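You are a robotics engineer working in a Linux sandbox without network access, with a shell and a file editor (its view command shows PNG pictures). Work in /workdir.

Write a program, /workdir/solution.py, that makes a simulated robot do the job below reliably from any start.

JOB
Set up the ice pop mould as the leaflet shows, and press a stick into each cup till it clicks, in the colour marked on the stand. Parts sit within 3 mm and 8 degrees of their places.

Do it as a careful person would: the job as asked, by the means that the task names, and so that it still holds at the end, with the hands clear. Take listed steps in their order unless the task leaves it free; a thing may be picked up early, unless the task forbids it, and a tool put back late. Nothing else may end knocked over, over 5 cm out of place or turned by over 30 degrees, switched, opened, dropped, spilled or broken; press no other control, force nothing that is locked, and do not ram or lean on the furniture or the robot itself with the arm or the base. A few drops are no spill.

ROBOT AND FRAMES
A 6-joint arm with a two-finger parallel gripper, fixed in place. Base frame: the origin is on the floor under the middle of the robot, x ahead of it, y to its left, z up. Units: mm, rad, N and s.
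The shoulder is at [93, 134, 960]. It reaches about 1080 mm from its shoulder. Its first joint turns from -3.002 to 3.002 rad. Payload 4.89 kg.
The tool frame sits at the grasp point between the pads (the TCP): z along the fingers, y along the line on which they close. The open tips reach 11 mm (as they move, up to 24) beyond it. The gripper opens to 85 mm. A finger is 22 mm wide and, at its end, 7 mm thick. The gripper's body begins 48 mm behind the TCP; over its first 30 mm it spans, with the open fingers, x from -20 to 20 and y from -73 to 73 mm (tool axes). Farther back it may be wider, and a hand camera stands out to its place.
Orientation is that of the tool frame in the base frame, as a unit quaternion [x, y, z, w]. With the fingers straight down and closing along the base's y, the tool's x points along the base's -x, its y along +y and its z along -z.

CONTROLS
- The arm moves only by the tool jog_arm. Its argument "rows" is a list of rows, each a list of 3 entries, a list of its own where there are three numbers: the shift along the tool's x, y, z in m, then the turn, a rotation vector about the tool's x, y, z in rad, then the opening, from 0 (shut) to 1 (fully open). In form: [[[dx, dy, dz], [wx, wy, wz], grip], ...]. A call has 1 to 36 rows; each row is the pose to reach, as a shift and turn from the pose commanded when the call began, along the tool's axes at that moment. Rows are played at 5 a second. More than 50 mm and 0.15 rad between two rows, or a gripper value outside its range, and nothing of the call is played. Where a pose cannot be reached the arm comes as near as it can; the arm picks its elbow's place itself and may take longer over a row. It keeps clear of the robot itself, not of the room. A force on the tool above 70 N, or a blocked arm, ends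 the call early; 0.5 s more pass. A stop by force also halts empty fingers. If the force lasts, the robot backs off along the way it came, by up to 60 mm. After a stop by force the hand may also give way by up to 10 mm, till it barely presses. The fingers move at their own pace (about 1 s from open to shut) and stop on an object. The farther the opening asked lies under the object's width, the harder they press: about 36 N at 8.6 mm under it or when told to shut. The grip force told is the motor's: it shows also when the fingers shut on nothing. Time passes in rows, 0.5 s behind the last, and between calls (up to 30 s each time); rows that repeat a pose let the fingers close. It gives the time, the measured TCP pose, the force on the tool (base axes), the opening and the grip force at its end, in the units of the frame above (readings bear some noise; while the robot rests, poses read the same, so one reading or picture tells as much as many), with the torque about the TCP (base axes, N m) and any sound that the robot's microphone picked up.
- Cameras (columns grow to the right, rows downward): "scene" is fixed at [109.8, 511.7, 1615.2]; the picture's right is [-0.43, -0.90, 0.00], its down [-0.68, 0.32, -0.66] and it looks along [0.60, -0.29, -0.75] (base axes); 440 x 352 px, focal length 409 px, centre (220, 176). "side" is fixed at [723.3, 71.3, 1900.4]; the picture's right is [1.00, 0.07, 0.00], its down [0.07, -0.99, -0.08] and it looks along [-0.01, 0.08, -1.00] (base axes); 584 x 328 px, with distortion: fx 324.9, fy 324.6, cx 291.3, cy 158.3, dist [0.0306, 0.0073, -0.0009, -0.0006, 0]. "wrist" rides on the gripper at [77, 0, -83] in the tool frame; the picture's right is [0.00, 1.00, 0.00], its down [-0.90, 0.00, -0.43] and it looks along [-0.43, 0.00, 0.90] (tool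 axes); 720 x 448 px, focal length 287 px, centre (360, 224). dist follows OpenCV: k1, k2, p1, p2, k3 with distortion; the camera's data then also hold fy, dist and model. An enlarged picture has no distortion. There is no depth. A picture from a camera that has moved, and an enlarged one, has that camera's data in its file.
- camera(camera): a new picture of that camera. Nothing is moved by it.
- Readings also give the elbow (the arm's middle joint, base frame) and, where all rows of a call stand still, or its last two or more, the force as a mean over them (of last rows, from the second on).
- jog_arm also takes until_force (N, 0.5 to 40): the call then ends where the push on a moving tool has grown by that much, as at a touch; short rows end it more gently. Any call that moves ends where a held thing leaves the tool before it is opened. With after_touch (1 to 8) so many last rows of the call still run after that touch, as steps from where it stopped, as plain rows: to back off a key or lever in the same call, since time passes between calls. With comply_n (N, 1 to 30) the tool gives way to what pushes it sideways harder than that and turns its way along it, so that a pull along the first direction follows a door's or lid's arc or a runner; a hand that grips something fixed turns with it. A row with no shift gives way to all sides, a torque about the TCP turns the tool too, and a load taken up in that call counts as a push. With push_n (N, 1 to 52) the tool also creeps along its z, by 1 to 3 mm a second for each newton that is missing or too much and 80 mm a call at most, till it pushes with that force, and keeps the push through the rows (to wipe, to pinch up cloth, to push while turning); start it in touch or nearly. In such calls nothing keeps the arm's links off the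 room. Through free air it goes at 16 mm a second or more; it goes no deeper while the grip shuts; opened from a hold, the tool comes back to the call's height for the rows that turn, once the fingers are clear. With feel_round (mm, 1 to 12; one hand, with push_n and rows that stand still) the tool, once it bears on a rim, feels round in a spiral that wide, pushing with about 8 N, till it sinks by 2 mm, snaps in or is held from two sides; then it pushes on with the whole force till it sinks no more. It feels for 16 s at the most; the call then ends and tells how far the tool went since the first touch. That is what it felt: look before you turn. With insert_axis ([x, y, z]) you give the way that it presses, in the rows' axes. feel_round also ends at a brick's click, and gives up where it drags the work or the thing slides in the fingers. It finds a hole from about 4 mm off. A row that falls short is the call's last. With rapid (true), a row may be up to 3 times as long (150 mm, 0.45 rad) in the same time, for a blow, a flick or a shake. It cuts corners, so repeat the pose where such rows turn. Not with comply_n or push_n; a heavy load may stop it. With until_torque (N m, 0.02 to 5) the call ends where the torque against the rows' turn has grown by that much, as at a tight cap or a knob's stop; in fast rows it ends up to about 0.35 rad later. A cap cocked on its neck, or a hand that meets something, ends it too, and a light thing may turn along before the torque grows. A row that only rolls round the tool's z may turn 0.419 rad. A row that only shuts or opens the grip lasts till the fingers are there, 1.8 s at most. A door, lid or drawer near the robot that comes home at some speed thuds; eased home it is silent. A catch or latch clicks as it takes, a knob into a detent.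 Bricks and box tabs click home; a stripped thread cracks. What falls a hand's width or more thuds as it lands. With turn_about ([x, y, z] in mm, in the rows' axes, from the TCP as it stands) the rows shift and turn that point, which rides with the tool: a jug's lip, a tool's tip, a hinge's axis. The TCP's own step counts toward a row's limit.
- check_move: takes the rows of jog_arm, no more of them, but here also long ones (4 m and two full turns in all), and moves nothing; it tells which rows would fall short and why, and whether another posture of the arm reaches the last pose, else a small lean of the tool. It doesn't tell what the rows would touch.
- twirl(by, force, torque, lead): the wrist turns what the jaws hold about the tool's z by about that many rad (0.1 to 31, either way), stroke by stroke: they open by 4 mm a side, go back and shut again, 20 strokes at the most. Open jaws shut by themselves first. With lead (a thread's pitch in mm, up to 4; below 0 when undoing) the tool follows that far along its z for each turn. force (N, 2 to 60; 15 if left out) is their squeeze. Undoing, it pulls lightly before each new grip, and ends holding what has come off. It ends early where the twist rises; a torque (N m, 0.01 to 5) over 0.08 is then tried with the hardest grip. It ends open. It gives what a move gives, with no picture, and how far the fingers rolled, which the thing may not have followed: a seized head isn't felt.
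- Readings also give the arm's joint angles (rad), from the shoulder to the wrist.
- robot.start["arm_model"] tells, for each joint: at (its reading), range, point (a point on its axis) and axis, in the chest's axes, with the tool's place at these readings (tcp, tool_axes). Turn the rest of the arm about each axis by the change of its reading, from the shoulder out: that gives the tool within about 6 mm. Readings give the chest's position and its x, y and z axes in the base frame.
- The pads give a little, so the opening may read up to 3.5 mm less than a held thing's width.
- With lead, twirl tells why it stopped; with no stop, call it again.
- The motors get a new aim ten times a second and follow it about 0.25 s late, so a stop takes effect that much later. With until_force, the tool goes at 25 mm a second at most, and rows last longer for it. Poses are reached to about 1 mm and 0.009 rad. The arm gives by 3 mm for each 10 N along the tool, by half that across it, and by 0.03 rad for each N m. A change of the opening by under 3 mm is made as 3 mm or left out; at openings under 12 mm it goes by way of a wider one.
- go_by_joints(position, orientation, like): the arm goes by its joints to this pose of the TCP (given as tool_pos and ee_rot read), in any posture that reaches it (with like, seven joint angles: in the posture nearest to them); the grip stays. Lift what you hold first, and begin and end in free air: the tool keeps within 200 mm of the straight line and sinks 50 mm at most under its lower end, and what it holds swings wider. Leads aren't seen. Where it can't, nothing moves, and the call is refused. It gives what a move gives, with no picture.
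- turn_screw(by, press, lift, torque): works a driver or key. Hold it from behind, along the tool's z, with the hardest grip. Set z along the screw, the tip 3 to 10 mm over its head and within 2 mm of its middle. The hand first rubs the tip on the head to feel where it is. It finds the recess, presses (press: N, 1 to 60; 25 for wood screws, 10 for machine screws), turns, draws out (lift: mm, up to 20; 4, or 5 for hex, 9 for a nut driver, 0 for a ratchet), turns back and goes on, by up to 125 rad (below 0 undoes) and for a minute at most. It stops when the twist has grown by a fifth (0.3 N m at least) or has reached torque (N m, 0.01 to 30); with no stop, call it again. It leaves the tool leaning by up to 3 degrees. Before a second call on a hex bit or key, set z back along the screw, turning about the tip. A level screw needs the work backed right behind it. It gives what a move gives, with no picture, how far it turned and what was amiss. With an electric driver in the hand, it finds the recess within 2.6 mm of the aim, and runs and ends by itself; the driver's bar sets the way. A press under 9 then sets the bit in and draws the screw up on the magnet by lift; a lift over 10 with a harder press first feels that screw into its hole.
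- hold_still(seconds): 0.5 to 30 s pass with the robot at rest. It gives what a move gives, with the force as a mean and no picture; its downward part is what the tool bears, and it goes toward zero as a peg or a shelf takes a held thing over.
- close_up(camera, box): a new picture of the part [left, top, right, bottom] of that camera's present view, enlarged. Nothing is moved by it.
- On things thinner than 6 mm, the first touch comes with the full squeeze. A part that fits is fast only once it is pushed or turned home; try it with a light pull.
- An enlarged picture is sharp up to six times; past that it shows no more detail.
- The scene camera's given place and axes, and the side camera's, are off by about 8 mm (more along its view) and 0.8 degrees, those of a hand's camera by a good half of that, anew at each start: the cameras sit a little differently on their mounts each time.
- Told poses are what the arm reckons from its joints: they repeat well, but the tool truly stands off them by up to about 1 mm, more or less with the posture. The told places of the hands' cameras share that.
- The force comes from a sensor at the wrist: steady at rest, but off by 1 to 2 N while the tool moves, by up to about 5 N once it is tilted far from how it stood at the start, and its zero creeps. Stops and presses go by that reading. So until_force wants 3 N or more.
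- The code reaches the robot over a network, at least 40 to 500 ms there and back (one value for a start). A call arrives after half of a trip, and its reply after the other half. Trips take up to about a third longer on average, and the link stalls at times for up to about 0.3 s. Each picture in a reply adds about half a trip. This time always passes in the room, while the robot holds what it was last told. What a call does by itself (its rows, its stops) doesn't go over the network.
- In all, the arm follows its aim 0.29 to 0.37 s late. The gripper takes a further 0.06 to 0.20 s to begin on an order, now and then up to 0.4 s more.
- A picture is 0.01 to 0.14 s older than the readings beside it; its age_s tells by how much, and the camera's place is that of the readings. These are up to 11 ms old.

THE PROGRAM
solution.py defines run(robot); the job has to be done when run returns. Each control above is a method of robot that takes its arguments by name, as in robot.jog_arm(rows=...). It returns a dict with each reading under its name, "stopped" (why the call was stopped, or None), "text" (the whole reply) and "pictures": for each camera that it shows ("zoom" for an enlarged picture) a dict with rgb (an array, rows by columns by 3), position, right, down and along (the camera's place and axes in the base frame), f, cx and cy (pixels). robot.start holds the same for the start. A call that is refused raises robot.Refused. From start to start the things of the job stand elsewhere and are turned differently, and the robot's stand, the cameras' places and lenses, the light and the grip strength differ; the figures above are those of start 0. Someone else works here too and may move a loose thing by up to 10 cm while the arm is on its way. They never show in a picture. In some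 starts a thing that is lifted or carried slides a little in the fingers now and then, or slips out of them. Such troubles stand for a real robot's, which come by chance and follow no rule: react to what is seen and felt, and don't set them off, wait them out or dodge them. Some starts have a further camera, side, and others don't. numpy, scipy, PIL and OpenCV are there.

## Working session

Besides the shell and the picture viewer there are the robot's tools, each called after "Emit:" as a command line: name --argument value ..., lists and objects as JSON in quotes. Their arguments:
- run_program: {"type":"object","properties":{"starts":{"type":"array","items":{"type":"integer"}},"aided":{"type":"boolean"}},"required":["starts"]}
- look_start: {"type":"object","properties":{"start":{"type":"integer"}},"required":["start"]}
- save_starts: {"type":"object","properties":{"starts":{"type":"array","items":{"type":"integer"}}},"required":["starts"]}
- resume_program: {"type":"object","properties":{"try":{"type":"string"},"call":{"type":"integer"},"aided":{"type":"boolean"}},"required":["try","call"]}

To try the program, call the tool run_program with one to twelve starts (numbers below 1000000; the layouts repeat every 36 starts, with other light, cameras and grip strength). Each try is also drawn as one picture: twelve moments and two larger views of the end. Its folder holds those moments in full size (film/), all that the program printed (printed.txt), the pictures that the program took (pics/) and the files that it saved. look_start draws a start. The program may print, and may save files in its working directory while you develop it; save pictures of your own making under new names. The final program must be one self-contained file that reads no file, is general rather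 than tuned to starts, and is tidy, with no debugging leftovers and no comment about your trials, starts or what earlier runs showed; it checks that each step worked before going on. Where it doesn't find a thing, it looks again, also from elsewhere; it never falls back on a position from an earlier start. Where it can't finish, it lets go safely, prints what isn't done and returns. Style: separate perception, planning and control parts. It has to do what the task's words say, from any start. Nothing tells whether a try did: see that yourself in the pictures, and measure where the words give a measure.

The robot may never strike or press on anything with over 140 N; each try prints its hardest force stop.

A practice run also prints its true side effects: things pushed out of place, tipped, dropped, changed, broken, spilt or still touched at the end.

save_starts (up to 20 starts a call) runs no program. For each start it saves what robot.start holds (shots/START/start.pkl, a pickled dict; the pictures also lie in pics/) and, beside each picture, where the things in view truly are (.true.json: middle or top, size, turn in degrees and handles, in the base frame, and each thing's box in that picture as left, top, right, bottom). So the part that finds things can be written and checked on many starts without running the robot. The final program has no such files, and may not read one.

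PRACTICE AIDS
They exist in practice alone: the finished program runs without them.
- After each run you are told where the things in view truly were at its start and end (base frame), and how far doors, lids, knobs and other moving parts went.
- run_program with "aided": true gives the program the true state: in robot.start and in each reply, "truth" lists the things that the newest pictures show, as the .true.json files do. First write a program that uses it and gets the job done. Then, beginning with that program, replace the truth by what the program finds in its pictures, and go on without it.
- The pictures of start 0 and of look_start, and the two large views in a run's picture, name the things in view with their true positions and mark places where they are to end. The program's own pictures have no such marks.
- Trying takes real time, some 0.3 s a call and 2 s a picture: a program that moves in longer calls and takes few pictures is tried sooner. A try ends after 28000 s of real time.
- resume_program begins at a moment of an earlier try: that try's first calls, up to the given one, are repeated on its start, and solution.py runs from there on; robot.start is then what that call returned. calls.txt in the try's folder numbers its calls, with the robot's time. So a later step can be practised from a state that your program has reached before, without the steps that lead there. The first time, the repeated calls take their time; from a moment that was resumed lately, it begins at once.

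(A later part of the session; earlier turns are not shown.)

```bash
cd /workdir && cat src/a_geometry.py src/b_shapes.py src/e_scene.py
```

```text
"""Sets up the ice pop mould: two rails, six cups and six sticks, in the leaflet's order.

The file has these parts: geometry, the shapes of the things, perception, planning and control.
Lengths are in mm, angles in rad. Poses are 4 x 4 matrices. Most of the work is done in the
board's frame: x along the board, y away from the labelled side, z up from the table top.
"""
import contextlib
import functools
import itertools
from dataclasses import dataclass

import cv2
import numpy as np
from scipy import ndimage
from scipy.spatial import ConvexHull
from scipy.spatial.transform import Rotation

# ======================================================================================
# Geometry
# ======================================================================================

X, Y, Z = np.eye(3)
rad = np.radians


def unit(v):
    v = np.asarray(v, float)
    return v / np.maximum(np.linalg.norm(v, axis=-1, keepdims=True), 1e-12)


def pose(position=(0, 0, 0), axes=None):
    result = np.eye(4)
    result[:3, 3] = position
    if axes is not None:
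        result[:3, :3] = axes
    return result


def shift(x=0.0, y=0.0, z=0.0):
    return pose((x, y, z))


def turn(vector):
    return pose(axes=Rotation.from_rotvec(vector).as_matrix())


def nudge(step):
    """The pose made of a shift (first three numbers) and a rotation vector (last three)."""
    return pose(step[:3], Rotation.from_rotvec(step[3:6]).as_matrix())


def step_between(a, b):
    """The shift and rotation vector, in the axes of a, that lead from pose a to pose b."""
    relative = invert(a) @ b
    return np.r_[relative[:3, 3], Rotation.from_matrix(relative[:3, :3]).as_rotvec()]


def invert(T):
    return pose(-T[:3, :3].T @ T[:3, 3], T[:3, :3].T)


def apply(T, points):
    """Points moved by a pose, or by each pose of a stack."""
    points = np.asarray(points, float)
    if T.ndim == 2:
        return points @ T[:3, :3].T + T[:3, 3]
    return points @ np.swapaxes(T[:, :3, :3], 1, 2) + T[:, None, :3, 3]


def axes_from(z, x_hint):
    """Axes with the given z, and with x as near to the hint as can be."""
    z = unit(z)
    y = np.cross(z, x_hint)
    if np.linalg.norm(y) < 1e-6:
        y = np.cross(z, np.roll(x_hint, 1))
    y = unit(y)
    return np.column_stack([np.cross(y, z), y, z])


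def heading(angle):
    return np.array([np.cos(angle), np.sin(angle), 0.0])


def yaw_of(T):
    return np.arctan2(T[1, 0], T[0, 0])


def tilt_of(T):
    return np.arccos(np.clip(T[2, 2], -1, 1))


def wrap(angle, period=2 * np.pi):
    return (angle + period / 2) % period - period / 2


def distance(a, b):
    return float(np.linalg.norm(a[:3, 3] - b[:3, 3]))


def circle(radius, z=0.0, centre=(0, 0), count=24):
    angles = np.arange(count) * 2 * np.pi / count
    return np.column_stack([centre[0] + radius * np.cos(angles),
                            centre[1] + radius * np.sin(angles), np.full(count, float(z))])


def line(a, b, count):
    return np.linspace(np.asarray(a, float), np.asarray(b, float), count)


# ======================================================================================
# Shapes of the things
# ======================================================================================

BEVELS = unit([d for d in itertools.product((-1, 0, 1), repeat=3) if any(d)])
EDGE_SPACING = 2.5


class Solid:
    """A convex piece, kept as the planes that bound it."""

    def __init__(self, points):
        points = np.asarray(points, float)
        self.hull = ConvexHull(points)
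        self.points = points[self.hull.vertices]
        normals = np.vstack([self.hull.equations[:, :3], BEVELS])
        self.normals = unit(np.unique(normals.round(3) + 0.0, axis=0))
        self.offsets = (self.points @ self.normals.T).max(0)
        self.low, self.high = self.points.min(0), self.points.max(0)

    def gap(self, points):
        """About how far each point lies outside the piece; below zero inside it."""
        return (points @ self.normals.T - self.offsets).max(-1)

    def entry(self, eye, points, grow=0.0):
        """Where the ray from the eye (0) to each point (1) enters the piece; inf if it misses."""
        rays = points - eye
        to_middle = (self.low + self.high) / 2 - eye
        radius = np.linalg.norm(self.high - self.low) / 2 + 2 * abs(grow)
        near = np.linalg.norm(np.cross(unit(rays), to_middle), axis=1) < radius
        result = np.full(len(points), np.inf)
        if near.any():
            slope = rays[near] @ self.normals.T + 1e-9
            crossing = (self.offsets + grow - self.normals @ eye) / slope
            enter = np.where(slope < 0, crossing, -np.inf).max(1)
            leave = np.where(slope > 0, crossing, np.inf).min(1)
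            result[near] = np.where((enter < leave) & (leave > 0), enter, np.inf)
        return result

    def edges(self):
        """Rows of point, tangent and the normals of the two faces that meet there."""
        rows, hull = [], self.hull
        for i, neighbours in enumerate(hull.neighbors):
            for j in neighbours[neighbours > i]:
                first, second = hull.equations[i, :3], hull.equations[j, :3]
                if first @ second < 0.9999:
                    a, b = hull.points[np.intersect1d(hull.simplices[i], hull.simplices[j])]
                    count = int(np.clip(np.linalg.norm(b - a) / EDGE_SPACING, 1, 40))
                    rows += [(a + (b - a) * (k + 0.5) / count, unit(b - a), first, second)
                             for k in range(count)]
        return np.array(rows)


def box(xs, ys, zs):
    return Solid(list(itertools.product(xs, ys, zs)))


def lathe(profile, centre=(0, 0), count=24):
    """A round piece from pairs of radius and height."""
    return Solid(np.vstack([circle(r, z, centre, count) for r, z in profile]))


def loft(levels):
    """A piece of oblong section, from half length, half width and height at each level."""
    return Solid([(sx * x, sy * y, z) for x, y, z in levels for sx in (-1, 1) for sy in (-1, 1)])


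def mouth(radius, z, centre=(0, 0), up=1):
    """The edge rows of a round hole in a face that looks up (or down)."""
    count = int(np.clip(2 * np.pi * radius / EDGE_SPACING, 16, 36))
    outward = circle(1, count=count)
    return np.stack([circle(radius, z, centre, count), np.cross(Z, outward),
                     np.tile(up * Z, (count, 1)), -outward], 1)


class Shape:
    """A thing's convex pieces, and the edges and coloured probe points by which it is found."""

    def __init__(self, solids=(), mouths=(), plain=(), probes=()):
        self.solids = list(solids) + list(plain)
        self.probes = np.vstack(probes) if len(probes) else None
        groups = [solid.edges() for solid in solids] + list(mouths)
        self.edges = np.concatenate(groups) if groups else np.zeros((0, 4, 3))
        self.is_mouth = np.arange(len(self.edges)) >= len(self.edges) - sum(map(len, mouths))
        self.corners = np.vstack([solid.points for solid in self.solids])


BOARD_TOP = 9.0
BOARD_X, BOARD_Y = (-340, 340), (-67.5, 137.5)
RACK_TOP = 71.0
RACK_X, RACK_ROWS, RACK_HALF_WIDTH = (150, 330), (-43.5, 25.5), 20
RACK_HOLES = [(x, y) for y in RACK_ROWS for x in (175, 240, 305)]
RAIL_RESTS = [(-225, 101.5), (225, 101.5)]
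REST_TOP = 21.0
RACK = [box(RACK_X, (y - RACK_HALF_WIDTH, y + RACK_HALF_WIDTH), (BOARD_TOP, RACK_TOP)) for y in RACK_ROWS]
RESTS = [box((x + dx - 6, x + dx + 6), (y - 26, y + 26), (BOARD_TOP, REST_TOP)) for x, y in RAIL_RESTS for dx in (-55, 55)]
FIXTURES = Shape(plain=RACK + RESTS)
BOARD = Shape(
    RACK, [mouth(7.2, RACK_TOP, hole) for hole in RACK_HOLES], [box(BOARD_X, BOARD_Y, (0, BOARD_TOP))] + RESTS,
    [line((155, y + dy, RACK_TOP), (325, y + dy, RACK_TOP), 5) for y in RACK_ROWS for dy in (-15, 15)])

WALL_TOP, PEG_TOP = 74.0, 91.0
PEG_X, ROW_Y = 100.0, 32.0
CUP_XS = (-56.0, 0.0, 56.0)
STAND = Shape(
    [box((s * 92, s * 108), (-64, 64), (0, WALL_TOP)) for s in (-1, 1)]
    + [box((-92, 92), (-64, 64), (0, 6)), box((-92, 92), (-64, -61), (6, 38))]
    + [lathe([(3.0, WALL_TOP), (3.0, PEG_TOP - 1.5), (1.5, PEG_TOP)], (sx * PEG_X, sy * ROW_Y), 12)
       for sx in (-1, 1) for sy in (-1, 1)],
    probes=[line((x, -60, z), (x, 60, z), 6) for x, z in ((-104, WALL_TOP), (-50, 6), (50, 6), (104, WALL_TOP))])
LABEL = Shape(plain=[box((-86, 86), (-66, -62), (19, 39))])
LABEL_HEIGHT = 29.0

RAIL_HALF = np.array([110.0, 22.0, 5.0])
RAIL = Shape(
    [box(*np.outer(RAIL_HALF, (-1, 1)))],
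    [mouth(radius, up * RAIL_HALF[2], (x, 0), up) for up in (1, -1)
     for radius, xs in ((16.0, CUP_XS), (3.4, (-PEG_X, PEG_X))) for x in xs],
    probes=[line((-107, y, 3), (107, y, 3), 9) for y in (-19, 19)] + [line((-84, 0, 3), (84, 0, 3), 4)])

CUP_HEIGHT, COLLAR_FOOT, COLLAR_RADIUS, CUP_BORE = 82.0, 70.0, 19.7, 13.45
CUP = Shape(
    [lathe([(12.0, 0), (13.2, 1.5), (15.5, COLLAR_FOOT)]),
     lathe([(COLLAR_RADIUS, COLLAR_FOOT), (COLLAR_RADIUS, CUP_HEIGHT)])],
    [mouth(CUP_BORE, CUP_HEIGHT)],
    probes=[circle(r, z, count=n) for r, z, n in ((11, 3, 6), (12, 25, 5), (13, 50, 5), (18, 72, 8), (18, 80, 8))])

# A stick's origin lies in the middle of its disc's underside; z points to the handle's end.
STICK_TIP, PLUG_FOOT, DISC_TOP, HANDLE_TOP, DISC_RADIUS = -61.2, -5.2, 4.1, 38.0, 19.5
HANDLE_HALF, STEM_HALF = np.array([11.0, 6.0]), np.array([4.9, 1.5])
STICK = Shape(
    [lathe([(DISC_RADIUS - 0.7, 0), (DISC_RADIUS, 0.7), (DISC_RADIUS, DISC_TOP - 1), (DISC_RADIUS - 1, DISC_TOP)]),
     lathe([(10.6, PLUG_FOOT), (13.0, PLUG_FOOT + 2), (13.0, 0)]),
     loft([(2.1, STEM_HALF[1], STICK_TIP), (*STEM_HALF, STICK_TIP + 5.4), (*STEM_HALF, PLUG_FOOT)]),
     Solid([(sx * (x - cut_x), sy * (HANDLE_HALF[1] - cut_y), z)
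            for x, z in ((9.2, DISC_TOP), (11.1, 31), (9.3, 35.4), (5.5, HANDLE_TOP))
            for cut_x, cut_y in ((0, 1), (1, 0)) for sx in (-1, 1) for sy in (-1, 1)])],
    probes=[line((0, 0, -57), (0, 0, -10), 10), circle(17.5, 2, count=12), circle(9, -3, count=4)]
    + [line((x, y, 10), (x, y, 33), 4) for x in (-8.5, 8.5) for y in (-4, 4)])


@dataclass(eq=False)
class Body:
    """A thing on the table."""
    kind: str
    shape: Shape
    pose: np.ndarray
    tint: str = None
    tries: int = 0

    def at(self, new_pose):
        return Body(self.kind, self.shape, new_pose, self.tint)

    @property
    def middle(self):
        return apply(self.pose, (self.shape.corners.min(0) + self.shape.corners.max(0)) / 2)

    def entry(self, eye, points, grow=0.0):
        inverse = invert(self.pose)
        eye, points = apply(inverse, eye), apply(inverse, points)
        return np.min([solid.entry(eye, points, grow) for solid in self.shape.solids], axis=0)

    def gap(self, points):
        local = apply(invert(self.pose), points)
        return np.min([solid.gap(local) for solid in self.shape.solids], axis=0)


def is_lying(body):
    return tilt_of(body.pose) > rad(45)


def beads(a, b, radius):
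    """Balls (rows of x, y, z and radius) that fill a rod."""
    count = int(np.linalg.norm(np.subtract(b, a)) / (0.9 * radius)) + 2
    return np.column_stack([line(a, b, count), np.full(count, radius)])


LOAD_BALLS = dict(
    rail=np.vstack([beads((-104, y, 0), (104, y, 0), 8.0)[::2] for y in (-16, 0, 16)]),
    cup=np.vstack([beads((0, 0, 13), (0, 0, 45), 16.0), beads((0, 0, 60), (0, 0, 70), 21.0)]),
    stick=np.vstack([beads((0, 0, -57), (0, 0, -6), 5.0), beads((0, 0, 4), (0, 0, 28), 12.0),
                     np.column_stack([circle(15.5, 2, count=14), np.full(14, 5.0)])]))

FULL_OPENING = 85.0
CAMERA_IN_TOOL = pose((77.0, 0.0, -82.2), axes_from((-0.4302, 0, 0.9027), Y))


def finger_tip(opening):
    """How far the tips reach beyond the TCP at an opening; the linkage swings them forward."""
    return np.sqrt(57.5 ** 2 - (opening / 2 - 5.6) ** 2) - 33.0


@functools.lru_cache(maxsize=None)
def hand_balls(opening):
    """The gripper and its camera as balls in the tool frame: the finger pads, and all the rest."""
    face, tip = opening / 2, finger_tip(opening)
    inner = np.array([face + 7.6, tip - 44.0])
    outer = inner + (18.0, -6.5)
    swing = 0.8 * (1 - opening / FULL_OPENING) - 0.117
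    crank = np.array([30.6 + 31.7 * np.cos(swing), -83.5 + 31.7 * np.sin(swing)])
    pads = [beads((x, face + 3.7, tip - 3.7), (x, face + 3.7, tip - 35), 3.7)[::2] for x in (-7.3, 0, 7.3)]
    pads += [beads((-9.5, face + y, tip - 1.5), (9.5, face + y, tip - 1.5), 1.5)[::5] for y in (1.5, 5.5)]
    links = [((face + 8, tip - 11), (face + 9.5, tip - 33), 5.0, (-3, 3)),
             (inner + (4, 6), outer, 6.0, (-8, 0, 8)),
             (inner, (13.2, -77.5), 7.5, (-13, 0, 13)),
             (outer, crank, 6.0, (-8, 0, 8)),
             (crank, (30.6, -83.5), 9.0, (-4, 4))]
    rest = [beads((x, *a), (x, *b), radius) for a, b, radius, xs in links for x in xs]
    pads, rest = (np.vstack([np.vstack(group) * (1, side, 1, 1) for side in (1, -1)]) for group in (pads, rest))
    body = [beads((0, 0, -100), (0, 0, -150), 42.0), beads((0, -18, -88), (0, 18, -88), 29.0),
            beads((84, -5, -96), (84, 5, -96), 21.0), beads((40, 0, -122), (80, 0, -105), 12.0)]
    body += [beads((-42, y, -108), (-42, y, -82), 17.0) for y in (-8, 8)]
    return pads, np.vstack([rest] + body)


# ======================================================================================
# Perception: the scene as a whole
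# ======================================================================================

PARTS = [("rail", "blue", 2)] + [("stick", tint, 2) for tint in STICK_TINTS] + [("cup", "white", 6)]
NEAR_LEVEL = np.array([4, 4, 1.5, 0.002, 0.002, 0.04])


def levelled(T, height):
    return pose((*T[:2, 3], height), turn(yaw_of(T) * Z)[:3, :3])


class Scene:
    """What is known to be on the table, and how far the mould is built."""

    def __init__(self, seats, board, stand, rails, front):
        self.seats, self.board, self.stand, self.front = seats, board, stand, front
        self.loose, self.clutter = list(rails), []
        self.marks = [None] * len(CUP_XS)

    @property
    def seated(self):
        return [seat.part for seat in self.seats if seat.part]

    def things(self, *without):
        bodies = [self.board, self.stand, label_of(self.stand)] + self.seated + self.loose
        return [body for body in bodies if body not in without]

    def obstacles(self, *without):
        return self.things(*without) + self.clutter

    def put_in(self, part, seat):
        self.loose.remove(part)
        seat.part, part.pose = part, self.stand.pose @ seat.place

    def refit_board(self, views):
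        self.board.pose = levelled(self.board.pose, 0)
        fit(views, {self.board: FLAT}, self.things(self.board))

    def refit_mould(self, views):
        """Fits the stand together with all that is seated in it; tells whether it was seen there."""
        before, members = self.stand.pose, [self.stand] + self.seated
        self._put_stand(levelled(before, BOARD_TOP))
        quality = fit(views, {self.stand: NEAR_LEVEL}, self.things(*members), riders=self.seated).values()
        seen = sum(share * count for share, count in quality) > 0.45 * max(sum(count for _, count in quality), 30)
        if not seen:
            self._put_stand(before)
        return seen

    def follow_mould(self, view):
        """Checks the mould in a view past a held part. So little of it shows there that a small shift
        is only half believed, and not at all before it holds a cup."""
        before = self.stand.pose
        seen = self.refit_mould([view])
        step = step_between(before, self.stand.pose)
        if np.linalg.norm(step[:2]) < 4 and abs(step[5]) < rad(2):
            self._put_stand(before @ nudge(step * 0.5 * any(part.kind == "cup" for part in self.seated)))
        return seen

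    def _put_stand(self, new_pose):
        self.stand.pose = new_pose
        for seat in self.seats:
            if seat.part:
                seat.part.pose = new_pose @ seat.place

    def _find_stand(self, views):
        for stand in find_parts(views, "stand", "white", 1, [self.board], self.front):
            self._put_stand(stand.pose @ turn(np.pi * Z * (stand.pose[0, 0] < 0)))

    def _taken(self, seat):
        return seat.part or any(seat.harbours(part, self.stand) for part in self.loose)

    def _check(self, views, seat):
        """Counts a seat as empty again if its part is gone or does not sit right."""
        others, trial = self.things(seat.part), seat.part.at(seat.part.pose)
        if confirm(views, trial, others):
            if not seat.fits(trial, self.stand):
                self.loose.append(trial)
                seat.part = None
        elif is_missing(views, trial, others):
            seat.part = None

    def update(self, views):
        """Brings all that is known up to date from a set of overviews."""
        self.refit_board(views)
        if not self.refit_mould(views):
            self._find_stand(views)
            self.refit_mould(views)
        for seat in reversed(self.seats):
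            if seat.part and not any(seat in other.supports and self._taken(other) for other in self.seats):
                self._check(views, seat)
        self.loose = [part for part in self.loose if confirm(views, part, self.things(part))]
        for kind, tint, number in PARTS:
            wanted = number - sum(part.tint == tint for part in self.seated + self.loose)
            self.loose += find_parts(views, kind, tint, wanted, self.things(), self.front)
        seen = read_label(views, self.stand, self.seated + self.loose)
        self.marks = [old or new for old, new in zip(self.marks, seen)]
        self.clutter = find_clutter(views, self.things(), self.front)
```

```bash
cd /workdir && cat src/f_space.py
```

```text
# ======================================================================================
# Planning: where the arm can go
# ======================================================================================

class Kinematics:
    """The six-joint arm, solved in closed form for the elbow-up posture."""

    def __init__(self, start):
        model = start["arm_model"]
        points = np.array(model["point"]) + start["chest position"]
        axes = np.array(model["axis"])
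        tcp = np.array(model["tcp"]) + start["chest position"]
        self.origin = points[0]
        self.upper = np.linalg.norm(np.cross(points[3] - points[1], axes[1]))
        self.fore = np.linalg.norm(np.cross(points[4] - points[3], axes[1]))
        self.side = (points[5] - points[0]) @ axes[1]
        self.wrist = abs((points[6] - points[5]) @ axes[5])
        self.hand = (tcp - points[5]) @ axes[6]
        self.limits = np.delete(np.array(model["range"]), 2, axis=0)

    def _directions(self, first):
        zero = np.zeros_like(first)
        return (np.stack([np.cos(first), np.sin(first), zero], -1),
                np.stack([-np.sin(first), np.cos(first), zero], -1))

    def forward(self, joints):
        """Tool poses in the base frame, and the places of the arm's joints."""
        q = np.atleast_2d(joints)
        out, across = self._directions(q[:, 0])
        sin, cos = (lambda a: np.sin(a)[:, None]), (lambda a: np.cos(a)[:, None])
        fore_angle = q[:, 1] + q[:, 2]
        pitch = fore_angle - q[:, 3]
        elbow = self.origin + self.upper * (sin(q[:, 1]) * out + cos(q[:, 1]) * Z)
        wrist = elbow + self.fore * (sin(fore_angle) * out + cos(fore_angle) * Z)
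        link = cos(pitch) * out - sin(pitch) * Z
        z = (-cos(pitch) * Z - sin(pitch) * out) * sin(q[:, 4]) + across * cos(q[:, 4])
        x = -link * cos(q[:, 5]) - np.cross(z, link) * sin(q[:, 5])
        knuckle = wrist + self.side * across
        centre = knuckle + self.wrist * link
        poses = np.tile(np.eye(4), (len(q), 1, 1))
        poses[:, :3] = np.stack([x, np.cross(z, x), z, centre + self.hand * z], -1)
        return poses, (elbow, wrist, knuckle, centre)

    def inverse(self, poses):
        """Joint angles for tool poses in the base frame; NaN where out of reach."""
        poses = np.reshape(poses, (-1, 4, 4))
        x, z = poses[:, :3, 0], poses[:, :3, 2]
        centre = poses[:, :3, 3] - self.hand * z - self.origin
        dot = lambda a, b: np.sum(a * b, -1)
        with np.errstate(invalid="ignore", divide="ignore"):
            first = (np.arctan2(centre[:, 1], centre[:, 0])
                     - np.arcsin(self.side / np.hypot(centre[:, 0], centre[:, 1])))
            out, across = self._directions(first)
            fifth = np.arccos(np.clip(dot(z, across), -1, 1))
            pitch = np.arctan2(-dot(z, out), -z[:, 2])
            link = np.cos(pitch)[:, None] * out - np.sin(pitch)[:, None] * Z
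            sixth = np.arctan2(-dot(x, np.cross(z, link)), -dot(x, link))
            wrist = centre - self.wrist * link
            ahead, up = dot(wrist, out), wrist[:, 2]
            elbow = np.arccos((ahead ** 2 + up ** 2 - self.upper ** 2 - self.fore ** 2)
                              / (2 * self.upper * self.fore))
            second = np.arctan2(ahead, up) - np.arctan2(self.fore * np.sin(elbow),
                                                        self.upper + self.fore * np.cos(elbow))
        return np.stack([first, second, elbow, second + elbow - pitch, fifth, sixth], -1)


JOINT_MARGINS = np.array([0.1, 0.1, 0.12, 0.08, 0.1, 0.07])
WRIST_MARGIN = 0.3      # keeps the fifth joint off its singular position
FAR = 40.0              # gaps are not measured beyond this


class Space:
    """What the arm can reach and what it would touch. Poses are in the board's frame."""

    def __init__(self, start):
        self.kinematics = Kinematics(start)
        self.frame = np.eye(4)

    @property
    def shoulder(self):
        return apply(invert(self.frame), self.kinematics.origin)

    def joints(self, tools):
        return self.kinematics.inverse(self.frame @ np.asarray(tools))

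    def tools(self, joints):
        return invert(self.frame) @ self.kinematics.forward(joints)[0]

    def allowed(self, joints, share=1.0):
        low, high = self.kinematics.limits.T
        inside = (joints > low + share * JOINT_MARGINS) & (joints < high - share * JOINT_MARGINS)
        return inside.all(-1) & (np.sin(joints[..., 4]) > share * WRIST_MARGIN)

    def _balls(self, joints, opening, load):
        """Centres and radii of balls round hand, load and arm, and the hand's gap to the forearm."""
        tools, places = self.kinematics.forward(joints)
        elbow, wrist, knuckle, centre = places
        pads, rest = hand_balls(float(opening))
        hand = np.vstack([pads, rest + (0, 0, 0, 2.0)] + ([] if load is None else [load]))
        centres, radii = [apply(tools, hand[:, :3])], [hand[:, 3]]
        across, z = unit(knuckle - wrist), tools[:, :3, 2]
        for a, b, count, radius in ((elbow, elbow + 140 * across, 3, 68), (elbow, wrist, 11, 48),
                                    (wrist - 5 * across, knuckle, 5, 48), (knuckle, centre, 4, 48),
                                    (centre - 12 * z, centre + 90 * z, 4, 46)):
            centres.append(np.linspace(a, b, count, axis=1))
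            radii.append(np.full(count, radius))
        big = hand[:, 3] > 9
        apart = np.linalg.norm(centres[0][:, big, None] - centres[2][:, None], axis=-1).min(-1)
        own_gap = (apart - hand[big, 3]).min(-1) - 60
        return apply(invert(self.frame), np.concatenate(centres, 1)), np.concatenate(radii), own_gap

    def gaps(self, joints, opening, bodies, load=None):
        """For each posture, the least gap to the table, to the arm itself and to each body."""
        openings = np.broadcast_to(np.round(opening), len(joints))
        result = np.empty((len(joints), 2 + len(bodies)))
        for value in np.unique(openings):
            centres, radii, own_gap = self._balls(joints[openings == value], value, load)
            result[openings == value] = np.column_stack([(centres[..., 2] - radii).min(1), own_gap,
                                                         ball_gaps(centres, radii, bodies)])
        return result.clip(max=FAR)

    def along(self, first, last, straight):
        """Closely spaced postures between two others, with the TCP on a line or left to swing."""
        ends = self.tools([first, last])
        count = int(max(distance(*ends) / 8, np.abs(last - first).max() / 0.04)) + 2
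        joints = np.linspace(first, last, count)
        if straight:
            tools = self.tools(joints)
            tools[:, :3, 3] = line(ends[0, :3, 3], ends[1, :3, 3], count)
            joints = self.joints(tools)
            if not self.allowed(joints[1:-1], 0.5).all() or np.abs(np.diff(joints, axis=0)).max() > 0.2:
                return None
        return joints

    def raised(self, tool, height):
        """The posture with the tool at least this high, drawn toward the robot if need be."""
        if tool[2, 3] >= height:
            return self.joints(tool)[0]
        inward = unit((self.shoulder - tool[:3, 3]) * (1, 1, 0))
        tools = [pose((height - tool[2, 3]) * Z + pull * inward) @ tool for pull in range(0, 240, 15)]
        joints = self.joints(tools)
        joints = joints[self.allowed(joints) & (abs(joints[:, 5] - self.joints(tool)[0, 5]) < 1)]
        return joints[0] if len(joints) else None

    def route(self, start, goal, opening, bodies, load=None, room=20.0):
        """The lowest clear path from one tool pose to another, or None. An empty hand travels high."""
        ends = self.joints([start, goal])
        if not np.isfinite(ends).all():
            return None
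        at_ends = (self.gaps(ends, opening, bodies, load) - 1.5).clip(max=3)
        heights = (0, 110, 140, 170, 210, 260, 330, 420)[2 * (load is None and distance(start, goal) > 100):]
        for straight, height in sorted(itertools.product((True, False), heights),
                                       key=lambda option: option[1] + 120 * (not option[0])):
            stops = [ends[0], self.raised(start, height), self.raised(goal, height), ends[1]]
            if any(stop is None for stop in stops):
                continue
            legs = [self.along(a, b, straight) for a, b in zip(stops, stops[1:])]
            if any(leg is None for leg in legs):
                continue
            joints = np.vstack(legs)
            tools = self.tools(joints)
            aside = np.linalg.norm(tools[:, None, :2, 3] - np.array([start, goal])[:, :2, 3], axis=-1)
            needed = (at_ends + 0.25 * aside[..., None]).min(1).clip(max=room)
            if (self.gaps(joints, opening, bodies, load) >= needed).all():
                return tools
        return None


def ball_gaps(centres, radii, bodies):
    """The least gap between each set of balls and each body, up to FAR."""
    result = np.full((len(centres), len(bodies)), FAR)
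    top = max((apply(body.pose, body.shape.corners)[:, 2].max() for body in bodies), default=0)
    sets, balls = np.nonzero(centres[..., 2] - radii < top + FAR)
    points, sizes = centres[sets, balls], radii[balls]

    def box_gap(places, low, high):
        return np.linalg.norm(np.maximum(np.maximum(low - places, places - high), 0), axis=1)

    for column, body in enumerate(bodies):
        corners = apply(body.pose, body.shape.corners)
        near = np.flatnonzero(box_gap(points, corners.min(0), corners.max(0)) - sizes < FAR)
        local = apply(invert(body.pose), points[near])
        for solid in body.shape.solids:
            gap = box_gap(local, solid.low, solid.high) - sizes[near]
            close = gap < FAR / 2
            gap[close] = np.maximum(solid.gap(local[close]) - sizes[near][close],
                                    np.where(gap[close] > -sizes[near][close], gap[close], -np.inf))
            np.minimum.at(result[:, column], sets[near], gap)
    return result


def aimed(eye, target, roll):
    """The tool pose whose camera, at the eye, sees the target a little above the fingers."""
    camera = pose(eye, axes_from(np.subtract(target, eye), np.cross(-Z, heading(roll))))
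    return camera @ turn(-0.2 * X) @ invert(CAMERA_IN_TOOL)


def overview_pose(space, eye, target, roll):
    """A reachable tool pose as near as can be to a wanted view."""
    inward = unit((space.shoulder - eye) * (1, 1, 0))
    tools = np.array([aimed(eye + pull * inward, target, roll + rad(extra))
                      for pull in range(0, 400, 20) for extra in (0, 15, -15, 30, -30)])
    tools = tools[space.allowed(space.joints(tools), 1.5)]
    return tools[0] if len(tools) else None
```

```bash
cd /workdir && cat src/g_plan.py
```

```text
# ======================================================================================
# Planning: how to take a part
# ======================================================================================

BACK_OFF = 50.0         # the hand comes in, and leaves, along its own axis over this length
PAD_HALF = 11.0
RELEASE_PLAY = 9.0      # the fingers open by this much to let go


# For each place of holding, the directions that may come to lie along the closing line, and the widths there.
HANDLE_FLATS = ((Y, 2 * HANDLE_HALF[1]), (X, 2 * HANDLE_HALF[0]))
STEM_FLATS = ((Y, 2 * STEM_HALF[1]), (X, 2 * STEM_HALF[0]))
DISC_FLATS = ((Z, DISC_TOP),)


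@dataclass
class Hold:
    """A way to hold a part, in the part's frame."""
    point: tuple
    axes: np.ndarray
    width: float            # of the part between the pads
    depth: float            # how far the finger tips may go beyond the point
    cost: float
    flats: tuple = ()

    def settled(self, grip, opening):
        """A part's pose in the tool once the pads have turned it flat between them, and the doubt that is left."""
        flat, width = min(self.flats, key=lambda flat: abs(flat[1] - 1 - opening), default=(Y, np.inf))
        if not -3.5 < opening - width < 1.5:
            return grip, FREE
        direction, point = grip[:3, :3] @ flat, apply(grip, self.point)
        axis = np.cross(direction, np.copysign(1, direction[1]) * Y)
        swing = turn(unit(axis) * np.arccos(min(abs(direction[1]), 1)))
        return pose(point * (1, 0, 1)) @ swing @ pose(-point) @ grip, np.r_[8 - 6.5 * flat, 0.02 + 0.28 * flat]


@dataclass
class Grasp:
    hold: Hold
    tool: np.ndarray
    opening: float          # of the fingers on the way in
    cost: float


def slant_of(grip):
    """The angle between the fingers and a held part's downward axis; grip is its pose in the tool."""
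    return np.arccos(np.clip(-grip[2, 2], -1, 1))


def jaw_axes(roll, slant, bank=0.0):
    """Tool axes in a part's frame: closing along heading(roll), and slanted off straight down."""
    approach = np.sin(slant) * np.cross(Z, heading(roll)) - np.cos(slant) * Z
    return np.column_stack([np.cross(heading(roll), approach), heading(roll), approach]) @ turn(bank * X)[:3, :3]


def rolls_of(part, step):
    """Turns about a part's axis; on a lying part, the first of them is level."""
    level = np.arctan2(part.pose[2, 0], -part.pose[2, 1]) if is_lying(part) else 0.0
    return level + rad(np.arange(0, 360, step))


def rail_holds(part):
    for x, slant, bank, depth in itertools.product((0, -25, 25, -55, 55, -80, 80), range(-50, 51, 10),
                                                   (0, -4, 4, -8, 8), (8.0, 3.5)):
        yield Hold((x, 0, 0), jaw_axes(np.pi / 2, rad(slant), rad(bank)), 2 * RAIL_HALF[1], depth,
                   (x / 45) ** 2 + (bank / 6) ** 2)


def cup_holds(part):
    for roll, slant in itertools.product(rolls_of(part, 15), rad(np.arange(0, 150, 10))):
        if slant < rad(75):
            yield Hold((0, 0, 77), jaw_axes(roll, slant), 2 * COLLAR_RADIUS, 5.0, 0.0)
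        if slant > rad(45):
            yield Hold((0, 0, 45), jaw_axes(roll, slant), 29.0, 9.0, 0.5)


def handle_hold(roll, slant, z):
    across = np.abs(heading(roll)[:2])
    twist = np.arctan2(*across)
    depth = (z - DISC_TOP - 1.5 - PAD_HALF * np.sin(slant)) / max(np.cos(slant), 0.01)
    return Hold((0, 0, z), jaw_axes(roll, slant), 2 * (HANDLE_HALF - 1) @ across + 2, min(depth, 14),
                0.8 * np.sin(2 * twist) ** 2 + 0.4 * np.sin(twist) + 0.03 * (z - 20), HANDLE_FLATS)


def stem_hold(roll, slant, z, depth=7.0):
    across = np.abs(heading(roll)[:2])
    return Hold((0, 0, z), jaw_axes(roll, slant), 2 * STEM_HALF @ across, depth, 2 - z / 50 - across[0] / 2, STEM_FLATS)


def rim_hold(roll, bank=0.0):
    axes = np.column_stack([np.cross(Z, -heading(roll)), Z, -heading(roll)]) @ turn(bank * X)[:3, :3]
    return Hold(DISC_RADIUS * heading(roll) + DISC_TOP / 2 * Z, axes, DISC_TOP, 5.0, 3.5 + 8 * abs(bank), DISC_FLATS)


def stick_holds(part):
    """By the handle; and, only to move a stick that lies badly, by the stem or by the disc's rim."""
    for roll, slant in itertools.product(rolls_of(part, 15), rad(np.arange(0, 160, 7.5))):
        yield from (handle_hold(roll, slant, z) for z in ((20, 28) if slant < rad(100) else (27,)))
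        yield from (stem_hold(roll, slant, z) for z in (-25, -42) if slant > rad(75))
    yield from map(rim_hold, rolls_of(part, 7.5))


def last_resort_holds(part):
    """Closely spaced holds at the outermost places of a stick that is hard to get at."""
    for roll in rolls_of(part, 4):
        yield from (rim_hold(roll, bank) for bank in rad([-16, -12, -8, -4, 4, 8, 12, 16]))
        yield from (stem_hold(roll, slant, z, 5.0) for slant in rad(np.arange(30, 166, 3)) for z in (-47, -55))


HOLDS = dict(rail=rail_holds, cup=cup_holds, stick=stick_holds)


def grasps_on(part, holds):
    """Grasps from above, each as deep as the surface under the part allows."""
    grasps = []
    for hold in holds(part):
        point, axes = apply(part.pose, hold.point), part.pose[:3, :3] @ hold.axes
        if axes[2, 2] > -0.4 or abs(axes[2, 1]) > 0.8:
            continue
        for play, extra in ((14.0, 0.0), (7.0, 0.8)):
            corner = PAD_HALF * abs(axes[2, 0]) + ((hold.width + play) / 2 + 7.5) * abs(axes[2, 1])
            depths = {min(hold.depth, (point[2] - floor - 1.8 - corner) / -axes[2, 2]) for floor in (0, BOARD_TOP)}
            for depth in (depth for depth in depths if depth >= 1):
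                tool = pose(point + (depth - finger_tip(hold.width)) * axes[:, 2], axes)
                opening, cost = 2 * round((hold.width + play) / 2), hold.cost + extra + 2 * np.exp(-depth / 3)
                grasps += [Grasp(hold, either, opening, cost) for either in (tool, tool * (-1, -1, 1, 1))]
    return grasps


def followed(grasp, part, before):
    """The tool pose of a grasp that was planned when the part was thought to be at another pose."""
    anchor = np.multiply(grasp.hold.point, (part.kind == "rail", 0, 1))
    old, new = apply(before, anchor), apply(part.pose, anchor)
    if is_lying(part) or part.kind != "stick":
        new[2] = old[2]
    a, b = (T[:2, 2 if is_lying(part) else 0] for T in (before, part.pose))
    swing = wrap(np.arctan2(b[1], b[0]) - np.arctan2(a[1], a[0]), np.pi)
    return pose(new) @ turn(swing * Z) @ pose(-old) @ grasp.tool


def with_ways_out(tools, lift):
    """For each tool pose: itself, backed off along its axis, and lifted straight up."""
    return np.stack([tools, tools @ shift(z=-BACK_OFF), shift(z=lift) @ tools], axis=1)


def posture_costs(space, stages):
    """The joint angles for sets of tool poses, and what each set costs; inf where out of reach."""
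    joints = space.joints(stages.reshape(-1, 4, 4)).reshape(stages.shape[:2] + (6,))
    lean = np.arccos(np.clip(-stages[:, 0, 2, 2], -1, 1))
    costs = (lean / rad(50)) ** 2 + 4 * np.exp(-joints[..., 2].min(1) / 0.25)
    usable = space.allowed(joints).all(1) & (np.ptp(joints[..., 5], axis=1) < 1) & (lean < rad(80))
    return joints, np.where(usable, costs, np.inf)


def clearance_costs(space, joints, opening, width, bodies):
    """What it costs to pass this near to other things, open on the way in and shut on the way up."""
    there, backed, lifted = np.moveaxis(joints, 1, 0)
    least = np.full(len(joints), FAR)
    for postures, openings in ((there, opening), (there, width), ((2 * there + backed) / 3, opening),
                               (backed, opening), ((there + lifted) / 2, width)):
        left = np.flatnonzero(least > 0.8)
        gaps = space.gaps(postures[left], np.broadcast_to(openings, len(joints))[left], bodies)
        gaps[:, 0] = np.where(gaps[:, 0] > 0.8, FAR, 0)
        least[left] = np.minimum(least[left], gaps.min(1))
    return np.where(least > 0.8, 2.5 * np.exp(-(least - 1) / 3.5), np.inf)


def lift_for(part):
    """How far a part has to go straight up to come free."""
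    return 70.0 if part.kind == "stick" and not is_lying(part) else 40.0


def usable_grasps(space, part, others, holds, suits=lambda grip: 0.0):
    """The grasps that suit the purpose and that the arm can make, the best first."""
    grasps = [grasp for grasp in grasps_on(part, holds) if np.isfinite(suits(invert(grasp.tool) @ part.pose))]
    if not grasps:
        return []
    joints, costs = posture_costs(space, with_ways_out(np.array([grasp.tool for grasp in grasps]), lift_for(part)))
    left = np.flatnonzero(np.isfinite(costs))
    openings, widths = np.array([(grasp.opening, 2 * round(grasp.hold.width / 2)) for grasp in grasps])[left].T
    costs[left] += clearance_costs(space, joints[left], openings, widths, others)
    costs[left] += np.where(space.gaps(joints[left, 0], widths + 4, [part])[:, 2] > 0.3, 0, np.inf)
    for grasp, cost in zip(grasps, costs):
        grasp.cost += cost + suits(invert(grasp.tool) @ part.pose)
    return sorted((grasp for grasp in grasps if np.isfinite(grasp.cost)), key=lambda grasp: grasp.cost)


# ======================================================================================
# Planning: where to put a part
# ======================================================================================

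MOST_ATTEMPTS = 10      # moves for one seat


@dataclass(eq=False)
class Seat:
    """A part's place in the mould, and the seats that have to be filled before it."""
    name: str
    kind: str
    place: np.ndarray       # in the stand's frame
    column: int = None
    supports: tuple = ()
    part: Body = None
    clicked: bool = False
    attempts: int = 0
    setbacks: int = 0

    def _offset(self, part, stand):
        return invert(stand.pose @ self.place) @ part.pose

    def fits(self, part, stand):
        """Whether a part is seen in this place. Pegs, holes and plugs centre it better than it can be
        seen; but a stick turns freely, and is set right while there are attempts to spare."""
        off = self._offset(part, stand)
        turned = 0.0 if self.kind == "cup" else abs(wrap(yaw_of(off), np.pi))
        return (np.linalg.norm(off[:3, 3]) < 6 and tilt_of(off) < rad(7)
                and turned < rad(4 if self.attempts < MOST_ATTEMPTS - 2 else 7))

    def harbours(self, part, stand):
        """Whether a stick stands with its stem in this seat's cup."""
        off = self._offset(part, stand)
        return (self.kind == part.kind == "stick" and tilt_of(off) < rad(30) and off[2, 3] < -STICK_TIP - 10
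                and np.linalg.norm(apply(off, -off[2, 3] * Z)[:2]) < CUP_BORE)


def leaflet_steps():
    """The seats of the mould, step by step as the leaflet lists them."""
    rows, columns = (("back", ROW_Y), ("front", -ROW_Y)), list(enumerate(zip(("left", "middle", "right"), CUP_XS)))
    rail_top = WALL_TOP + 2 * RAIL_HALF[2]
    rails = [Seat(f"{row} rail", "rail", shift(0, y, rail_top - RAIL_HALF[2])) for row, y in rows]
    cups = [[Seat(f"{row} {side} cup", "cup", shift(x, y, rail_top - COLLAR_FOOT), column, (rail,))
             for column, (side, x) in columns] for (row, y), rail in zip(rows, rails)]
    sticks = [[Seat(cup.name.replace("cup", "stick"), "stick", cup.place @ shift(z=CUP_HEIGHT), cup.column, (cup,))
               for cup in row] for row in cups]
    return [rails] + cups + sticks


def turned_about(places, count):
    turns = [turn(yaw * Z) for yaw in np.arange(count) * 2 * np.pi / count]
    return np.reshape([place @ each for place in places for each in turns], (-1, 4, 4))


class ToSeat:
    """The goal of putting a part in its place. Loosely, a stick is only stood in its cup, turned
    any way; in place, it stands there already and is only turned and pressed."""

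    def __init__(self, seat, stand, loosely=False, in_place=False):
        self.seat, self.stand, self.loosely, self.in_place = seat, stand, loosely, in_place
        self.lift = dict(rail=26.0, cup=82.0, stick=72.0)[seat.kind]

    @property
    def place(self):
        return self.stand.pose @ self.seat.place

    def suits(self, grip):
        """What a grip costs for this goal; inf where it will not do."""
        if self.seat.kind == "rail":
            return 0.0
        return 2 * (slant_of(grip) / rad(65)) ** 2 if slant_of(grip) < rad(35 if self.in_place else 77) else np.inf

    def places(self, part, grip, others):
        """Poses at which to let go of the part, and their costs."""
        if part.kind != "cup" and not self.loosely:
            return turned_about([self.place], 2), np.zeros(2)
        drops, costs = ((9, 18, 28), (0, 0.4, 0.8)) if self.loosely else ((0, 3, 6, 9), (0, 0.75, 1.5, 2.25))
        return turned_about([self.place @ shift(z=drop) for drop in drops], 24), np.repeat(costs, 24)


RESTING_TILT = dict(cup=rad(85), stick=rad(107))
FOOTPRINT = dict(rail=115.0, cup=60.0, stick=45.0)      # the ground has to be level this far round a part


class ToParking:
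    """The goal of putting a part down on free ground, so that it is easy to take again."""
    lift = 40.0
    loosely = in_place = False

    def __init__(self, scene, shoulder):
        self.scene, self.shoulder = scene, shoulder

    def suits(self, grip):
        return 0.0

    def _spots(self, kind):
        """Places that lie wholly on the board or wholly on the table, and well within reach."""
        spots = grid((-440, 441), (-135, 226), (0, 1), step=40.0).reshape(-1, 3)
        outside = np.maximum(np.abs(spots[:, 0]) - BOARD_X[1], np.abs(spots[:, 1] - np.mean(BOARD_Y)) - np.ptp(BOARD_Y) / 2)
        spots[outside < 0, 2] = BOARD_TOP
        spots = apply(self.scene.board.pose, spots[np.abs(outside) > FOOTPRINT[kind]])
        reach = np.linalg.norm((spots - self.shoulder)[:, :2], axis=1)
        return spots[over_table(spots - FOOTPRINT[kind] * Y, self.scene.front) & (reach < 850)]

    def places(self, part, grip, others):
        upright = part.kind == "rail" or part.kind == "cup" and slant_of(grip) < rad(65)
        rest = np.eye(4)
        if not upright:
            rests = turn(RESTING_TILT[part.kind] * Y) @ turned_about([np.eye(4)], 72)
            rest = rests[np.argmin((rests @ invert(grip))[:, 2, 2])]
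        rest = shift(z=-apply(rest, part.shape.corners)[:, 2].min()) @ rest
        spots, board = self._spots(part.kind), self.scene.board
        if not len(spots):
            return [], []
        raised = [Body("fixtures", FIXTURES, board.pose)] + [body for body in others if body is not board]
        room = np.min([body.gap(spots + 20 * Z) for body in raised], axis=0)
        best = np.argsort(-room.clip(max=130) + np.linalg.norm(spots, axis=1) / 20)[:10]
        poses = turned_about([pose(spot) for spot in spots[best]], 12) @ rest
        balls = LOAD_BALLS[part.kind]
        clear = ball_gaps(apply(poses, balls[:, :3]), balls[:, 3], raised).min(1) > 8
        costs = np.where(clear, np.repeat((130 - room[best].clip(max=130)) / 40, 12), np.inf)
        if not upright:
            to_robot = unit((self.shoulder - poses[:, :3, 3])[:, :2])
            off = np.arccos(np.clip(np.sum(to_robot * unit(poses[:, :2, 2]), 1), -1, 1))
            costs += ((off - rad(35)) / rad(40)) ** 2
        return poses, costs


@dataclass
class Placing:
    part: np.ndarray        # the part's pose when it is let go
    tool: np.ndarray
    cost: float


def load_of(part, grip):
    """A held part as balls in the tool frame."""
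    balls = LOAD_BALLS[part.kind]
    return np.column_stack([apply(grip, balls[:, :3]), balls[:, 3]])


def placings(space, part, grip, width, goal, others, hand):
    """The ways to let go of a held part at its goal, the best first. Short ways from the hand are preferred."""
    poses, costs = goal.places(part, grip, others)
    if not len(poses):
        return []
    tools = poses @ invert(grip)
    joints, posture = posture_costs(space, with_ways_out(tools, goal.lift))
    way = np.abs(joints[:, 2] - space.joints(hand)).max(1)
    costs = costs + posture + np.nan_to_num(0.1 * way + 0.4 * np.minimum(way / 0.15, 1))
    if goal.in_place:
        costs[way > 2] = np.inf
    left = np.flatnonzero(np.isfinite(costs))
    costs[left] += clearance_costs(space, joints[left], width + RELEASE_PLAY, width, others)
    return [Placing(poses[i], tools[i], costs[i]) for i in np.argsort(costs) if np.isfinite(costs[i])]


# ======================================================================================
# Planning: the next move
# ======================================================================================

@dataclass
class Move:
    part: Body
    goal: object
    grasp: Grasp
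    placing: Placing

    @property
    def cost(self):
        return self.grasp.cost + self.placing.cost


class Planner:
    """Chooses the moves that build the mould, in the leaflet's order."""

    def __init__(self, space, scene, steps):
        self.space, self.scene, self.steps = space, scene, steps
        self.within_reach = set()       # sticks that can still be taken when the mould is built

    def open_seats(self):
        """The empty seats of the earliest step that is not done."""
        for step in self.steps:
            seats = [seat for seat in step if not seat.part and seat.attempts < MOST_ATTEMPTS
                     and all(support.part for support in seat.supports)]
            if seats:
                return sorted(seats, key=lambda seat: seat.setbacks // 2)
        return []

    def next_move(self, hand):
        """The seat to work for and the move to make, or None."""
        seats = self.open_seats()
        for seat in seats:
            move = self._fetching(hand) if seat is seats[0] else None
            move = move or self._toward(seat, hand)
            if move:
                return seat, move
        return None

    def _fetching(self, hand):
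        """A move that brings a stick nearer while the growing mould does not yet bar the way to it."""
        scene = self.scene
        built = [Body(seat.kind, SHAPES[seat.kind], scene.stand.pose @ seat.place) for seat in scene.seats]
        for part in scene.loose:
            if part.kind != "stick" or part in self.within_reach or part.tries > 2 or self._harbour(part):
                continue
            grasps = usable_grasps(self.space, part, scene.obstacles(*scene.loose, *scene.seated) + built, stick_holds)
            if grasps and grasps[0].cost < 9:
                self.within_reach.add(part)
                continue
            move = self._best_move(part, ToParking(scene, self.space.shoulder), hand)
            if move and not (grasps and grasps[0].cost < move.grasp.cost + 1.5):
                return move
        return None

    def _harbour(self, part):
        return next((seat for seat in self.scene.seats if seat.harbours(part, self.scene.stand)), None)

    def _toward(self, seat, hand):
        """The move that leaves the least to do for this seat."""
        scene = self.scene
        parts = [part for part in scene.loose if part.kind == seat.kind
                 and (part.kind != "stick" or part.tint == scene.marks[seat.column])]
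        for part in parts:
            if self._harbour(part) is seat:
                return self._best_move(part, ToSeat(seat, scene.stand, in_place=True), hand)
        parts = sorted((part for part in parts if not self._harbour(part)),
                       key=lambda part: (is_lying(part), np.linalg.norm(part.pose[:2, 3])))
        best, least = None, np.inf
        for number, part in enumerate(parts):
            if best and number >= 2:
                break
            goals = [(ToSeat(seat, scene.stand), 0.0)]
            goals += [(ToSeat(seat, scene.stand, loosely=True), 3.0)] * (part.kind == "stick")
            goals += [(ToParking(scene, self.space.shoulder), 11.0 + 5 * part.tries)]
            for goal, rest in goals:
                move = self._best_move(part, goal, hand) if rest + 1.5 < least else None
                if move and move.cost + rest < least:
                    best, least = move, move.cost + rest
        return best

    def _best_move(self, part, goal, hand):
        """The best way in which a part can be brought to a goal, or None."""
        others, moves, tried = self.scene.obstacles(part), [], []
        grasps = usable_grasps(self.space, part, others, HOLDS[part.kind], goal.suits)
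        if not grasps and part.kind == "stick" and isinstance(goal, ToParking):
            grasps = usable_grasps(self.space, part, others, last_resort_holds)
        for grasp in grasps:
            grip = invert(grasp.tool) @ part.pose
            if any(np.abs(grip - other)[:3, :3].max() < 0.05 and distance(grip, other) < 3 for other in tried):
                continue
            tried.append(grip)
            found = placings(self.space, part, grip, grasp.hold.width, goal, others, grasp.tool)
            moves += [Move(part, goal, grasp, placing) for placing in found[:1]]
            if len(moves) >= 6 or len(tried) >= 60:
                break
        return next((move for move in sorted(moves, key=lambda move: move.cost) if self._passable(move, hand)), None)

    def _passable(self, move, hand):
        """Whether there are clear ways to the part, and on with it to its goal."""
        grasp, part, route = move.grasp, move.part, self.space.route
        if route(hand, grasp.tool @ shift(z=-BACK_OFF), grasp.opening, self.scene.obstacles()) is None:
            return False
        return move.goal.in_place or route(
            shift(z=lift_for(part)) @ grasp.tool, shift(z=move.goal.lift) @ move.placing.tool, grasp.hold.width,
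            self.scene.obstacles(part), load_of(part, invert(grasp.tool) @ part.pose)) is not None
```

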